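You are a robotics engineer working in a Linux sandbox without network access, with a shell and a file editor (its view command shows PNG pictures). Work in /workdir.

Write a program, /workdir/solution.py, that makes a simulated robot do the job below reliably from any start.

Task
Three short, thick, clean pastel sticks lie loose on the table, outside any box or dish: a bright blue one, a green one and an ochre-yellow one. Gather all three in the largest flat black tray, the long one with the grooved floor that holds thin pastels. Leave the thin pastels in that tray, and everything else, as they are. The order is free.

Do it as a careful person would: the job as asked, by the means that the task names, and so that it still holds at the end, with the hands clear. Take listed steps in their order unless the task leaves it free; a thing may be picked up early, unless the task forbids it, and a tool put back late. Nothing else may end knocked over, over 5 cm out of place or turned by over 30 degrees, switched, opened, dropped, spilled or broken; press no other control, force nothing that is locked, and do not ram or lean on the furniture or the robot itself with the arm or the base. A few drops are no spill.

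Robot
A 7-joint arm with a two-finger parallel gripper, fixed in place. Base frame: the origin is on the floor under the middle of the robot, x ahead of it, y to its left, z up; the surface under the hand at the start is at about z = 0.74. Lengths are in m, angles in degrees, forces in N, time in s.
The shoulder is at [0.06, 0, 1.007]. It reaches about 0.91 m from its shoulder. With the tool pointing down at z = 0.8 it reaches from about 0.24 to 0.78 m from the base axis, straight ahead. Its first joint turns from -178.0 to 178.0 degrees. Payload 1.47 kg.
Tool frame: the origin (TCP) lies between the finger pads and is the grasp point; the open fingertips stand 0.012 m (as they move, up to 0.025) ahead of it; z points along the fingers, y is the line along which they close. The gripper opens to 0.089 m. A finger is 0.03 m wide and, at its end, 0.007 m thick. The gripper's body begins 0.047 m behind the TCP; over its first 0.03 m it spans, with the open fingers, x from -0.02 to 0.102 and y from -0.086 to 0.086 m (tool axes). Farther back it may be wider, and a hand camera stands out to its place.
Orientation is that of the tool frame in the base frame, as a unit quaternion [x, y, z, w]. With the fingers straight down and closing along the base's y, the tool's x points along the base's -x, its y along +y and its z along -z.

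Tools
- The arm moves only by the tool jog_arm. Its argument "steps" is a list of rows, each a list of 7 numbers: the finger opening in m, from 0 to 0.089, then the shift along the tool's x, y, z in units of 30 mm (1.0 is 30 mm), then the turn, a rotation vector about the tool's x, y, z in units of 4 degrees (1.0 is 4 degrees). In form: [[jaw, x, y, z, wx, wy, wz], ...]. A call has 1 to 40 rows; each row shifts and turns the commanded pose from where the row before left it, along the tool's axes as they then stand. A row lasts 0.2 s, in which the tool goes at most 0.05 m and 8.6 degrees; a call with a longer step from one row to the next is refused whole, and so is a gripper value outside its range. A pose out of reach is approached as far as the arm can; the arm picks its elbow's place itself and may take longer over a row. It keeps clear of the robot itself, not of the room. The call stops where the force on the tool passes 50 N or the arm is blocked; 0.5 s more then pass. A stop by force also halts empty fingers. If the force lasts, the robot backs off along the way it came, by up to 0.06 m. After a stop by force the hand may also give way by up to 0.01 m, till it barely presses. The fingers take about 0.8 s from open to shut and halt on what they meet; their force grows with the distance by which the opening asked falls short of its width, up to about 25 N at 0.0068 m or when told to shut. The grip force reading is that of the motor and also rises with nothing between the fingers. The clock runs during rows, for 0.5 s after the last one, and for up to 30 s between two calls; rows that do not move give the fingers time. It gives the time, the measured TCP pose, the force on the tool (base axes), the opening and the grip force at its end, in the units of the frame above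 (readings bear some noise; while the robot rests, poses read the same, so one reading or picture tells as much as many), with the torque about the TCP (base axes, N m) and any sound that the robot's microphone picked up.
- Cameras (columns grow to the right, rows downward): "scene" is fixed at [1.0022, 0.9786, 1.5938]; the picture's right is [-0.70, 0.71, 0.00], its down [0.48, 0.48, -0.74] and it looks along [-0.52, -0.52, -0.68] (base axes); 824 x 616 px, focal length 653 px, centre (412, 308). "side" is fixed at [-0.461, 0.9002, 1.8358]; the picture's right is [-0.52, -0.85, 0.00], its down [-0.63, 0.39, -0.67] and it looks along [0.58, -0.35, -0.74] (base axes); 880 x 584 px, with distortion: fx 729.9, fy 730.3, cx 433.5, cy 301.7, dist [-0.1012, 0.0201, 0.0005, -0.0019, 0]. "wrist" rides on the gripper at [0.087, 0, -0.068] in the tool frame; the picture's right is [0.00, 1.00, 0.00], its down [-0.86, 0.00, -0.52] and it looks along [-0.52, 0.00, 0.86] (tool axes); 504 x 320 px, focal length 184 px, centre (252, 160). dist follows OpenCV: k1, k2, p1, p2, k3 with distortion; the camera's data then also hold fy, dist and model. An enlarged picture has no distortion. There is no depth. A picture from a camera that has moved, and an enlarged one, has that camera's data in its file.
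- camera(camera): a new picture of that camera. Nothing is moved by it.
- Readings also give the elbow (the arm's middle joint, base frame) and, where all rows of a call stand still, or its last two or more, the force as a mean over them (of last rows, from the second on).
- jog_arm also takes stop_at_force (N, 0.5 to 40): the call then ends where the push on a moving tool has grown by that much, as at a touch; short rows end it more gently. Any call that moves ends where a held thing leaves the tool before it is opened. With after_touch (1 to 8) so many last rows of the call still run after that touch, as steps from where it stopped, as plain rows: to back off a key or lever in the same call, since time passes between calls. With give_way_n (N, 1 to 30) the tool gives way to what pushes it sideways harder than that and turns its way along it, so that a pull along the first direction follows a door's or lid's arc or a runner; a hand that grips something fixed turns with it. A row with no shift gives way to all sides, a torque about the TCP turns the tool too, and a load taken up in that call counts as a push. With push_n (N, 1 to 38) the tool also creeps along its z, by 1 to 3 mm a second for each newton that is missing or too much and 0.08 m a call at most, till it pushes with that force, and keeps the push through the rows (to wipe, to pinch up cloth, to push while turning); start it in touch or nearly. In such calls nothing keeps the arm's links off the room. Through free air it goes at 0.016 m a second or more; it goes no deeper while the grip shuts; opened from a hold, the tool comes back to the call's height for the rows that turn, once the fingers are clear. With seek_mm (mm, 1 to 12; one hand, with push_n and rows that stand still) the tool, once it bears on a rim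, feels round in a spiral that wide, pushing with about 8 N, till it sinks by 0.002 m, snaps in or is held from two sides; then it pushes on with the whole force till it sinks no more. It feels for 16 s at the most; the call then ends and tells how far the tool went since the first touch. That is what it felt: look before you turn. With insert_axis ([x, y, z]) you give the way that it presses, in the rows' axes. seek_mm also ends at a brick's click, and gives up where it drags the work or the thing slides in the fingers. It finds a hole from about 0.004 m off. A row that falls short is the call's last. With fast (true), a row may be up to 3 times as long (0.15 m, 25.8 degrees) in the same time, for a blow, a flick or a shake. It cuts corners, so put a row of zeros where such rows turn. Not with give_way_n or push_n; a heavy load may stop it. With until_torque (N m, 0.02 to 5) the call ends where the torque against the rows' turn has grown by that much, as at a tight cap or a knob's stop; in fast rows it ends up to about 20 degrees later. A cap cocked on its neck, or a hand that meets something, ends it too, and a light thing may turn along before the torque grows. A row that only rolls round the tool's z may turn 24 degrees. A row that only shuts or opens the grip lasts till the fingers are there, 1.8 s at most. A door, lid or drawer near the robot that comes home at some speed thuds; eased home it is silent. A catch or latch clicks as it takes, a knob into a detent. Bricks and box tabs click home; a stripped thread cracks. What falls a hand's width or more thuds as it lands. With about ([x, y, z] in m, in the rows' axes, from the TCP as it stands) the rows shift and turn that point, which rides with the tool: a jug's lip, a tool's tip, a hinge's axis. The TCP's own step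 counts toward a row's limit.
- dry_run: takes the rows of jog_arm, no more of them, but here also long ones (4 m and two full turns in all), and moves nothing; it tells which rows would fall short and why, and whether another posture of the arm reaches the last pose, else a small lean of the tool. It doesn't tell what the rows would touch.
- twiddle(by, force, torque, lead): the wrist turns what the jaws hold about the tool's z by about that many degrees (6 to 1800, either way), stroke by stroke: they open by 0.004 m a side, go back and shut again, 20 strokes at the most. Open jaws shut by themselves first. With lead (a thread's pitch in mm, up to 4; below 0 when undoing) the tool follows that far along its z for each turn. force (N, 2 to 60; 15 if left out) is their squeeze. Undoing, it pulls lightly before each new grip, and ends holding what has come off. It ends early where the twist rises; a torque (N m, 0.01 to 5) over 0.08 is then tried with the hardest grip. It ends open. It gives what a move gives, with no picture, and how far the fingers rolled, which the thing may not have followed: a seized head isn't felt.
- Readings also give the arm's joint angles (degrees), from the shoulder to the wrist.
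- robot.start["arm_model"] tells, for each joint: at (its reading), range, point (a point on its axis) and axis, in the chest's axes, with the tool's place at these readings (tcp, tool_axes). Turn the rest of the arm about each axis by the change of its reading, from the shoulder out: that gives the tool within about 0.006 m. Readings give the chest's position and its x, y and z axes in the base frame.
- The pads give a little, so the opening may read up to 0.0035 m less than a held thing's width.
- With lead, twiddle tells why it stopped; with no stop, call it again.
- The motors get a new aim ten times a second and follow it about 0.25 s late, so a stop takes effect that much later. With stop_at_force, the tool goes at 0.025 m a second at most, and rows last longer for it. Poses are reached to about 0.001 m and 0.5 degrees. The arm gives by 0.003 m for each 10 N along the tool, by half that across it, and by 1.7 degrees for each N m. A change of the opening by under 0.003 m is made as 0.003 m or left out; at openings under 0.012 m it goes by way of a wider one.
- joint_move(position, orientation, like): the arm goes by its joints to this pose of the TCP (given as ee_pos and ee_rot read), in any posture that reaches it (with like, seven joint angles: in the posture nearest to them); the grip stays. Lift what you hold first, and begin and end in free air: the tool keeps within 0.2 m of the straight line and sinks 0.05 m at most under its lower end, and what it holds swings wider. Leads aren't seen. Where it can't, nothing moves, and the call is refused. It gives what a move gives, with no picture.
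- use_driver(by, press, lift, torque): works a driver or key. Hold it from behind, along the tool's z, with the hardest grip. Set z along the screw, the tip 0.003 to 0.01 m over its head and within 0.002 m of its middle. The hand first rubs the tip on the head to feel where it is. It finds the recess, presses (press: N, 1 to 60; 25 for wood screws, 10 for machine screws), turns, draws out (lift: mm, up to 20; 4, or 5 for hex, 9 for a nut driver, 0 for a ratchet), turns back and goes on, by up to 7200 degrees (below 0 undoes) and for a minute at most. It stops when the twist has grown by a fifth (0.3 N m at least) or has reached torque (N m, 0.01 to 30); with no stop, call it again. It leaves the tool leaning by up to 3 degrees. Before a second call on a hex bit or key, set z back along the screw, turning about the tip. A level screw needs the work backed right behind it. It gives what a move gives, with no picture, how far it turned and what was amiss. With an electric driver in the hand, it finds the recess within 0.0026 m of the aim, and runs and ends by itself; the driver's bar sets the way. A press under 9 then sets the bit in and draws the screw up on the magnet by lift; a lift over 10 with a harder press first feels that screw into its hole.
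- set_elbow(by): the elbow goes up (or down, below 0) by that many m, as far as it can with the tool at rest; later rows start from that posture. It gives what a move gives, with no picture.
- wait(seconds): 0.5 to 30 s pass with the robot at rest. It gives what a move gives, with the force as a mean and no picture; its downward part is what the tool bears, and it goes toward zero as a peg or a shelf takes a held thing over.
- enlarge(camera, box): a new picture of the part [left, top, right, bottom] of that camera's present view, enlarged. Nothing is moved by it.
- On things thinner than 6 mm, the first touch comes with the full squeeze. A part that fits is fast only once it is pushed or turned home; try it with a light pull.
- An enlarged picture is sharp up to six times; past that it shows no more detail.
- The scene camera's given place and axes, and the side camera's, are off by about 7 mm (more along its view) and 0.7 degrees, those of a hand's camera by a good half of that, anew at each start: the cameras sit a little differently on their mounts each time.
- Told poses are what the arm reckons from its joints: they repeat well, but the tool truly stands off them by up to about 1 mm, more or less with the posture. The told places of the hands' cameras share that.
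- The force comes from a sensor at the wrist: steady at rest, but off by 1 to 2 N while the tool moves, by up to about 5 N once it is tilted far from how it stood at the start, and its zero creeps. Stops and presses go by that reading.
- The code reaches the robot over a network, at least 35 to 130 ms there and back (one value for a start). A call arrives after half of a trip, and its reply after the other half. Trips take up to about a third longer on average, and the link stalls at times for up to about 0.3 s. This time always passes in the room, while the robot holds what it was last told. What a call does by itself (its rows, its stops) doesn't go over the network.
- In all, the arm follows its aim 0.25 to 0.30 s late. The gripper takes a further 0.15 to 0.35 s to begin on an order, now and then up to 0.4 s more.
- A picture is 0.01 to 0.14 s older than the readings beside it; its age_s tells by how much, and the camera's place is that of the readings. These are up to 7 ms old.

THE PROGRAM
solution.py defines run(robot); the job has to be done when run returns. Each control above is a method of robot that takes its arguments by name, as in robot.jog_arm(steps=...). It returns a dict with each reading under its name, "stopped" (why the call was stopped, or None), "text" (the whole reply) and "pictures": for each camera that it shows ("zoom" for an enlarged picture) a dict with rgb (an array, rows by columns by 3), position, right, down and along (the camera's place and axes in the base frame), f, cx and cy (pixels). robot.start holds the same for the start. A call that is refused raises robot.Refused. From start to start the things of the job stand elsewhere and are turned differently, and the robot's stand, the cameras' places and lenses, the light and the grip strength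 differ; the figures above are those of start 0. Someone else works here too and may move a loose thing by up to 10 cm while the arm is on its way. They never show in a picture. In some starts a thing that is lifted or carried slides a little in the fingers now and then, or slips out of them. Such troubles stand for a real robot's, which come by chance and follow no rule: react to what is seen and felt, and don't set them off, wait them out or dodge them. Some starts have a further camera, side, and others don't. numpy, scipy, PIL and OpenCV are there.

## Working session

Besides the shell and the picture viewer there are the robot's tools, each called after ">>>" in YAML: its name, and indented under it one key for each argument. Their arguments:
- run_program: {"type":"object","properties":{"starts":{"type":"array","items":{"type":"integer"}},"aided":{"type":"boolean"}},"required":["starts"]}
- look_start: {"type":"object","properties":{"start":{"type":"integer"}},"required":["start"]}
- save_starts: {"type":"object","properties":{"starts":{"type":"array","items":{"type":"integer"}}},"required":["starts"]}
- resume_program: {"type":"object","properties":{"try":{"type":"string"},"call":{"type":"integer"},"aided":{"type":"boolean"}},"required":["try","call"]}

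Start 0 reads:
clock: 0.0
ee_pos: [0.1365, 0.3525, 0.976]
ee_rot: [0.001, 1.0, 0.0, 0.0]
wrist_force: [0.0, 0.0, 0.0]
torque: [0.0, 0.0, 0.0]
opening: 0.0889
gripper_force: 0.1
joint angles: [76.9, -21.4, 0.8, 136.7, 0.3, 64.7, -102.4]
elbow: [0.0461, -0.0558, 1.2991]
chest position: [-0.0, 0.0002, 1.0072]
chest axes: [[1.0, -0.0002, 0.0], [0.0002, 1.0, 0.0], [0.0, 0.0, 1.0]]
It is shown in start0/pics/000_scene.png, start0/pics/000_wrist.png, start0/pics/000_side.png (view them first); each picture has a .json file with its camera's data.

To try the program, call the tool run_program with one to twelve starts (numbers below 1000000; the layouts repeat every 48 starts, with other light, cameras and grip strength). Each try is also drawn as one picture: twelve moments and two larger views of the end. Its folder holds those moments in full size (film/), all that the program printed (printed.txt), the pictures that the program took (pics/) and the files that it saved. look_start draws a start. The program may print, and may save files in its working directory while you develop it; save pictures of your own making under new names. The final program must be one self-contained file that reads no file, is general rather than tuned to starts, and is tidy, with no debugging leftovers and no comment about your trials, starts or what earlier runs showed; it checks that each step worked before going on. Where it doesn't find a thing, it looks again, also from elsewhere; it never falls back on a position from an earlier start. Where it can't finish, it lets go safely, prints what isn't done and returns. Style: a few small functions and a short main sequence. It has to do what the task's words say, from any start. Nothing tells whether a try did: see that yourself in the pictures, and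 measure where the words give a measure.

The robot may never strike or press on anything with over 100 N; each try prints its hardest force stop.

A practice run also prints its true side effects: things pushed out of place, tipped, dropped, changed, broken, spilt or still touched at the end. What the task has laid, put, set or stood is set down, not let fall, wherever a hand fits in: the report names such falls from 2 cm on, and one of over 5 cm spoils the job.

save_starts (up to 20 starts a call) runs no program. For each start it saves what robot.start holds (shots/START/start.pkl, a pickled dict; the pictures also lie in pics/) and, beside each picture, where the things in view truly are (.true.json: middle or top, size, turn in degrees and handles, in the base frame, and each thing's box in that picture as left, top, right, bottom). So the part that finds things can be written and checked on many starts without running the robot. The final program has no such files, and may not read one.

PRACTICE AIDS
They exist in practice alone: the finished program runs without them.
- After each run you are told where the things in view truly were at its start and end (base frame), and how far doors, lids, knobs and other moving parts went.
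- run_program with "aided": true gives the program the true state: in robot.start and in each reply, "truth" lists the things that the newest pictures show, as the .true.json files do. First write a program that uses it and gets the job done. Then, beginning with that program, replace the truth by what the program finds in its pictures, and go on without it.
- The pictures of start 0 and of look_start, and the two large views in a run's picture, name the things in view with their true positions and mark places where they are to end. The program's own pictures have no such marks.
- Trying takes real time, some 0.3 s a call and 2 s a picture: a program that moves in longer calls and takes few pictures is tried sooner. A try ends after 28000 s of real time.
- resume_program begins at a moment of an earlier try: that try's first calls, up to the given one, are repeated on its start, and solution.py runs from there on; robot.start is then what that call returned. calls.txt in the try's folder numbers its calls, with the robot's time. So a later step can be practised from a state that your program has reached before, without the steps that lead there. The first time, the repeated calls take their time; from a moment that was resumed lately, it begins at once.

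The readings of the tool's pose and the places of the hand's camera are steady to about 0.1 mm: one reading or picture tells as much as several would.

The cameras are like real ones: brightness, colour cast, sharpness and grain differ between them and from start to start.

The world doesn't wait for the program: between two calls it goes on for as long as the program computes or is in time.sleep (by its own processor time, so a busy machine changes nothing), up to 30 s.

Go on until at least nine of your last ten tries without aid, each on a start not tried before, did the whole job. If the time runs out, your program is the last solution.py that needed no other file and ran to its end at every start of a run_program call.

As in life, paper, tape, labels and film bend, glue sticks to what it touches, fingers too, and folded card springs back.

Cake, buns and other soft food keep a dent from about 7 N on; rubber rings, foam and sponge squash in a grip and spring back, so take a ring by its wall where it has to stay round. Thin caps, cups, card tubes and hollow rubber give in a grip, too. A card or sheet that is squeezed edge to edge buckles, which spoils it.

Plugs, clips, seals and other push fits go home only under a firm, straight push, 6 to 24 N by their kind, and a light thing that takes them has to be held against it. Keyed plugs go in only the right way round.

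```bash
cd /workdir; ls -laR . | head -50; cat start0/pics/*.json; nproc; free -g; python3 -V
```

```text
.:
total 16
drwxr-xr-x  4 agent agent 4096 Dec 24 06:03 .
drwxr-xr-x 22 root  root  4096 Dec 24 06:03 ..
drwxr-xr-x  2 agent agent 4096 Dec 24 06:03 pics
drwxr-xr-x  3 agent agent 4096 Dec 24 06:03 start0

./pics:
total 8
drwxr-xr-x 2 agent agent 4096 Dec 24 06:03 .
drwxr-xr-x 4 agent agent 4096 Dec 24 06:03 ..

./start0:
total 12
drwxr-xr-x 3 agent agent 4096 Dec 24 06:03 .
drwxr-xr-x 4 agent agent 4096 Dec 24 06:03 ..
drwxr-xr-x 2 agent agent 4096 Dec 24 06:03 pics

./start0/pics:
total 1972
drwxr-xr-x 2 agent agent   4096 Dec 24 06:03 .
drwxr-xr-x 3 agent agent   4096 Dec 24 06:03 ..
-rw-r--r-- 1 agent agent    198 Jan  1  1970 000_scene.json
-rw-r--r-- 1 agent agent 919517 Jan  1  1970 000_scene.png
-rw-r--r-- 1 agent agent    278 Jan  1  1970 000_side.json
-rw-r--r-- 1 agent agent 843740 Jan  1  1970 000_side.png
-rw-r--r-- 1 agent agent    196 Jan  1  1970 000_wrist.json
-rw-r--r-- 1 agent agent 232501 Jan  1  1970 000_wrist.png
{"position": [1.0022, 0.9786, 1.5938], "right": [-0.7021, 0.7121, 0.0], "down": [0.4823, 0.4755, -0.7357], "along": [-0.5239, -0.5165, -0.6773], "f": 653.1, "cx": 412.0, "cy": 308.0, "age_s": 0.098}{"position": [-0.461, 0.9002, 1.8358], "right": [-0.5227, -0.8525, 0.0], "down": [-0.6292, 0.3858, -0.6747], "along": [0.5752, -0.3527, -0.7381], "f": 729.9, "cx": 433.5, "cy": 301.7, "fy": 730.3, "dist": [-0.1012, 0.0201, 0.0005, -0.0019, 0], "model": "radial", "age_s": 0.117}{"position": [0.0503, 0.353, 1.0439], "right": [0.0009, 1.0, -0.0003], "down": [0.8556, -0.0006, 0.5176], "along": [0.5176, -0.0007, -0.8556], "f": 183.6, "cx": 252.0, "cy": 160.0, "age_s": 0.031}2
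               total        used        free      shared  buff/cache   available
Mem:               3           0           3           0           0           3
Swap:              0           0           0
Python 3.13.15
```

View /workdir/start0/pics/000_scene.png

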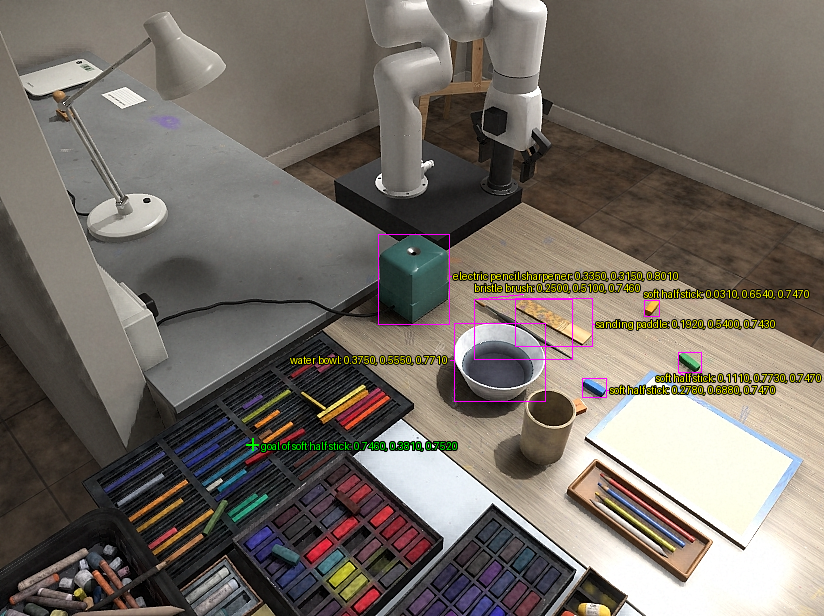

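View /workdir/start0/pics/000_wrist.png

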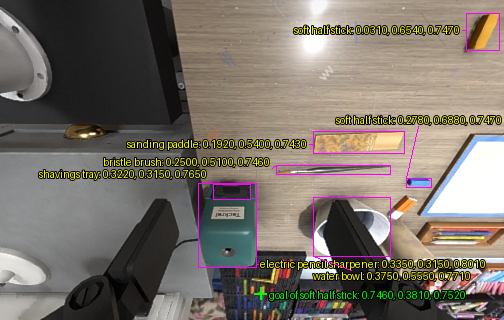

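View /workdir/start0/pics/000_side.png

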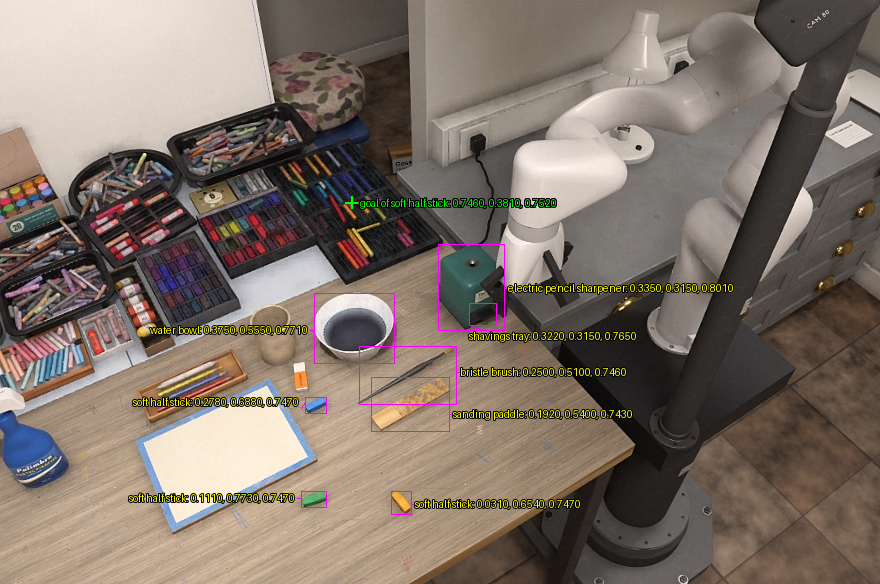

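>>> save_starts:
  starts: [0,1,2,3,4,5,6,7,8,9,10,11,12,13,14,15,16,17,18,19]

```text
shots/0: start.pkl, pics/000_scene.true.json, pics/000_wrist.true.json, pics/000_side.true.json
shots/1: start.pkl, pics/000_scene.true.json, pics/000_wrist.true.json, pics/000_side.true.json
shots/2: start.pkl, pics/000_scene.true.json, pics/000_wrist.true.json, pics/000_side.true.json
shots/3: start.pkl, pics/000_scene.true.json, pics/000_wrist.true.json, pics/000_side.true.json
shots/4: start.pkl, pics/000_scene.true.json, pics/000_wrist.true.json, pics/000_side.true.json
shots/5: start.pkl, pics/000_scene.true.json, pics/000_wrist.true.json, pics/000_side.true.json
shots/6: start.pkl, pics/000_scene.true.json, pics/000_wrist.true.json, pics/000_side.true.json
shots/7: start.pkl, pics/000_scene.true.json, pics/000_wrist.true.json, pics/000_side.true.json
shots/8: start.pkl, pics/000_scene.true.json, pics/000_wrist.true.json, pics/000_side.true.json
shots/9: start.pkl, pics/000_scene.true.json, pics/000_wrist.true.json, pics/000_side.true.json
shots/10: start.pkl, pics/000_scene.true.json, pics/000_wrist.true.json, pics/000_side.true.json
shots/11: start.pkl, pics/000_scene.true.json, pics/000_wrist.true.json, pics/000_side.true.json
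shots/12: start.pkl, pics/000_scene.true.json, pics/000_wrist.true.json, pics/000_side.true.json
shots/13: start.pkl, pics/000_scene.true.json, pics/000_wrist.true.json, pics/000_side.true.json
shots/14: start.pkl, pics/000_scene.true.json, pics/000_wrist.true.json, pics/000_side.true.json
shots/15: start.pkl, pics/000_scene.true.json, pics/000_wrist.true.json, pics/000_side.true.json
shots/16: start.pkl, pics/000_scene.true.json, pics/000_wrist.true.json, pics/000_side.true.json
shots/17: start.pkl, pics/000_scene.true.json, pics/000_wrist.true.json, pics/000_side.true.json
shots/18: start.pkl, pics/000_scene.true.json, pics/000_wrist.true.json, pics/000_side.true.json
shots/19: start.pkl, pics/000_scene.true.json, pics/000_wrist.true.json, pics/000_side.true.json
```

```bash
cd /workdir; ls -R shots/0 shots/1; cat shots/0/pics/000_scene.true.json; echo; python3 -c "
import pickle
s=pickle.load(open('shots/0/start.pkl','rb'))
for k,v in s.items():
    if k!='pictures': print(k,repr(v))
for k,v in s['pictures'].items():
    print(k,{a:(b if a!='rgb' else b.shape) for a,b in v.items()})
"; pip list 2>/dev/null
```

```text
shots/0:
pics
start.pkl

shots/0/pics:
000_scene.json
000_scene.png
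000_scene.true.json
000_side.json
000_side.png
000_side.true.json
000_wrist.json
000_wrist.png
000_wrist.true.json

shots/1:
pics
start.pkl

shots/1/pics:
000_scene.json
000_scene.png
000_scene.true.json
000_side.json
000_side.png
000_side.true.json
000_wrist.json
000_wrist.png
000_wrist.true.json
{"time_s": 0.0, "things": [{"name": "soft half stick", "centre": [0.278, 0.688, 0.747], "size": [0.038, 0.014, 0.014], "yaw": -89.0, "tilt": 0, "foot_top_z": [0.74, 0.754], "box": [582, 378, 606, 397]}, {"name": "slotted pastel tray", "top": [0.746, 0.381, 0.752], "size": [0.23, 0.444], "yaw": -91.0}, {"name": "soft half stick", "centre": [0.111, 0.773, 0.747], "size": [0.038, 0.014, 0.014], "yaw": -103.0, "tilt": 0, "foot_top_z": [0.74, 0.754], "box": [678, 352, 701, 372]}, {"name": "soft half stick", "centre": [0.031, 0.654, 0.747], "size": [0.038, 0.014, 0.014], "yaw": 4.0, "tilt": 0, "foot_top_z": [0.74, 0.754], "box": [644, 300, 659, 316]}, {"name": "electric pencil sharpener", "centre": [0.335, 0.315, 0.801], "size": [0.092, 0.1, 0.122], "yaw": -90.0, "tilt": 0, "foot_top_z": [0.74, 0.862], "box": [378, 234, 449, 324]}, {"name": "shavings tray", "centre": [0.322, 0.315, 0.765], "size": [0.07, 0.106, 0.038], "yaw": -90.0, "tilt": 0, "foot_top_z": [0.746, 0.784]}, {"name": "bristle brush", "centre": [0.25, 0.51, 0.746], "size": [0.22, 0.012, 0.012], "yaw": -87.0, "tilt": 0, "foot_top_z": [0.74, 0.752], "box": [474, 299, 572, 359]}, {"name": "sanding paddle", "centre": [0.192, 0.54, 0.743], "size": [0.15, 0.034, 0.007], "yaw": -87.0, "tilt": 0, "foot_top_z": [0.74, 0.747], "box": [515, 298, 592, 346]}, {"name": "water bowl", "centre": [0.375, 0.555, 0.771], "size": [0.15, 0.146, 0.061], "yaw": -90.0, "tilt": 0, "foot_top_z": [0.74, 0.801], "box": [454, 323, 545, 401]}]}
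stopped None
text 'clock: 0.0\nee_pos: [0.1365, 0.3525, 0.976]\nee_rot: [0.001, 1.0, 0.0, 0.0]\nwrist_force: [0.0, 0.0, 0.0]\ntorque: [0.0, 0.0, 0.0]\nopening: 0.0889\ngripper_force: 0.1\njoint angles: [76.9, -21.4, 0.8, 136.7, 0.3, 64.7, -102.4]\nelbow: [0.0461, -0.0558, 1.2991]\nchest position: [-0.0, 0.0002, 1.0072]\nchest axes: [[1.0, -0.0002, 0.0], [0.0002, 1.0, 0.0], [0.0, 0.0, 1.0]]'
clock 0.0
ee_pos [0.1365, 0.3525, 0.976]
ee_rot [0.001, 1.0, 0.0, 0.0]
wrist_force [0.0, 0.0, 0.0]
torque [0.0, 0.0, 0.0]
opening 0.0889
gripper_force 0.1
joint angles [76.9, -21.4, 0.8, 136.7, 0.3, 64.7, -102.4]
elbow [0.0461, -0.0558, 1.2991]
chest position [-0.0, 0.0002, 1.0072]
chest axes [[1.0, -0.0002, 0.0], [0.0002, 1.0, 0.0], [0.0, 0.0, 1.0]]
arm_model {'at': [76.92, -21.4, 0.77, 136.67, 0.32, 64.71, -102.42], 'range': [[-175.0, 175.0], [-116.0, 118.0], [-175.0, 175.0], [-3.0, 181.0], [-175.0, 175.0], [-95.0, 178.0], [-175.0, 175.0]], 'point': [[0.06, 0.0, 0.0], [0.06, 0.0, 0.0], [0.0358, -0.1041, 0.2728], [0.0462, -0.0564, 0.292], [0.1199, 0.2784, 0.2158], [0.1199, 0.2784, 0.2158], [0.1364, 0.3526, 0.1188]], 'axis': [[0.0, 0.0, 1.0], [-0.974, 0.2264, 0.0], [-0.0826, -0.3554, 0.9311], [-0.9768, 0.2141, -0.0049], [0.1957, 0.8828, -0.427], [-0.9763, 0.2164, 0.0001], [0.0, 0.0002, -1.0]], 'slides': [False, False, False, False, False, False, False], 'tcp': [0.1364, 0.3526, -0.031], 'tool_axes': [[-1.0, 0.0014, 0.0], [0.0014, 1.0, 0.0002], [0.0, 0.0002, -1.0]]}
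scene {'position': array([1.0022, 0.9786, 1.5938]), 'right': array([-0.7021,  0.7121,  0.    ]), 'down': array([ 0.4823,  0.4755, -0.7357]), 'along': array([-0.5239, -0.5165, -0.6773]), 'f': 653.1, 'cx': 412.0, 'cy': 308.0, 'age_s': 0.098, 'rgb': (616, 824, 3)}
wrist {'position': array([0.0503, 0.353 , 1.0439]), 'right': array([ 9.e-04,  1.e+00, -3.e-04]), 'down': array([ 8.556e-01, -6.000e-04,  5.176e-01]), 'along': array([ 5.176e-01, -7.000e-04, -8.556e-01]), 'f': 183.6, 'cx': 252.0, 'cy': 160.0, 'age_s': 0.031, 'rgb': (320, 504, 3)}
side {'position': array([-0.461 ,  0.9002,  1.8358]), 'right': array([-0.5227, -0.8525,  0.    ]), 'down': array([-0.6292,  0.3858, -0.6747]), 'along': array([ 0.5752, -0.3527, -0.7381]), 'f': 729.9, 'cx': 433.5, 'cy': 301.7, 'fy': 730.3, 'dist': array([-0.1012,  0.0201,  0.0005, -0.0019,  0.    ]), 'model': 'radial', 'age_s': 0.117, 'rgb': (584, 880, 3)}
```

>>> save_starts:
  starts: [20,21,22,23,24,25,26,27,28,29,30,31,32,33,34,35]

```text
shots/20: start.pkl, pics/000_scene.true.json, pics/000_wrist.true.json, pics/000_side.true.json
shots/21: start.pkl, pics/000_scene.true.json, pics/000_wrist.true.json, pics/000_side.true.json
shots/22: start.pkl, pics/000_scene.true.json, pics/000_wrist.true.json, pics/000_side.true.json
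shots/23: start.pkl, pics/000_scene.true.json, pics/000_wrist.true.json, pics/000_side.true.json
shots/24: start.pkl, pics/000_scene.true.json, pics/000_wrist.true.json, pics/000_side.true.json
shots/25: start.pkl, pics/000_scene.true.json, pics/000_wrist.true.json, pics/000_side.true.json
shots/26: start.pkl, pics/000_scene.true.json, pics/000_wrist.true.json, pics/000_side.true.json
shots/27: start.pkl, pics/000_scene.true.json, pics/000_wrist.true.json, pics/000_side.true.json
shots/28: start.pkl, pics/000_scene.true.json, pics/000_wrist.true.json, pics/000_side.true.json
shots/29: start.pkl, pics/000_scene.true.json, pics/000_wrist.true.json, pics/000_side.true.json
shots/30: start.pkl, pics/000_scene.true.json, pics/000_wrist.true.json, pics/000_side.true.json
shots/31: start.pkl, pics/000_scene.true.json, pics/000_wrist.true.json, pics/000_side.true.json
shots/32: start.pkl, pics/000_scene.true.json, pics/000_wrist.true.json, pics/000_side.true.json
shots/33: start.pkl, pics/000_scene.true.json, pics/000_wrist.true.json, pics/000_side.true.json
shots/34: start.pkl, pics/000_scene.true.json, pics/000_wrist.true.json, pics/000_side.true.json
shots/35: start.pkl, pics/000_scene.true.json, pics/000_wrist.true.json, pics/000_side.true.json
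```

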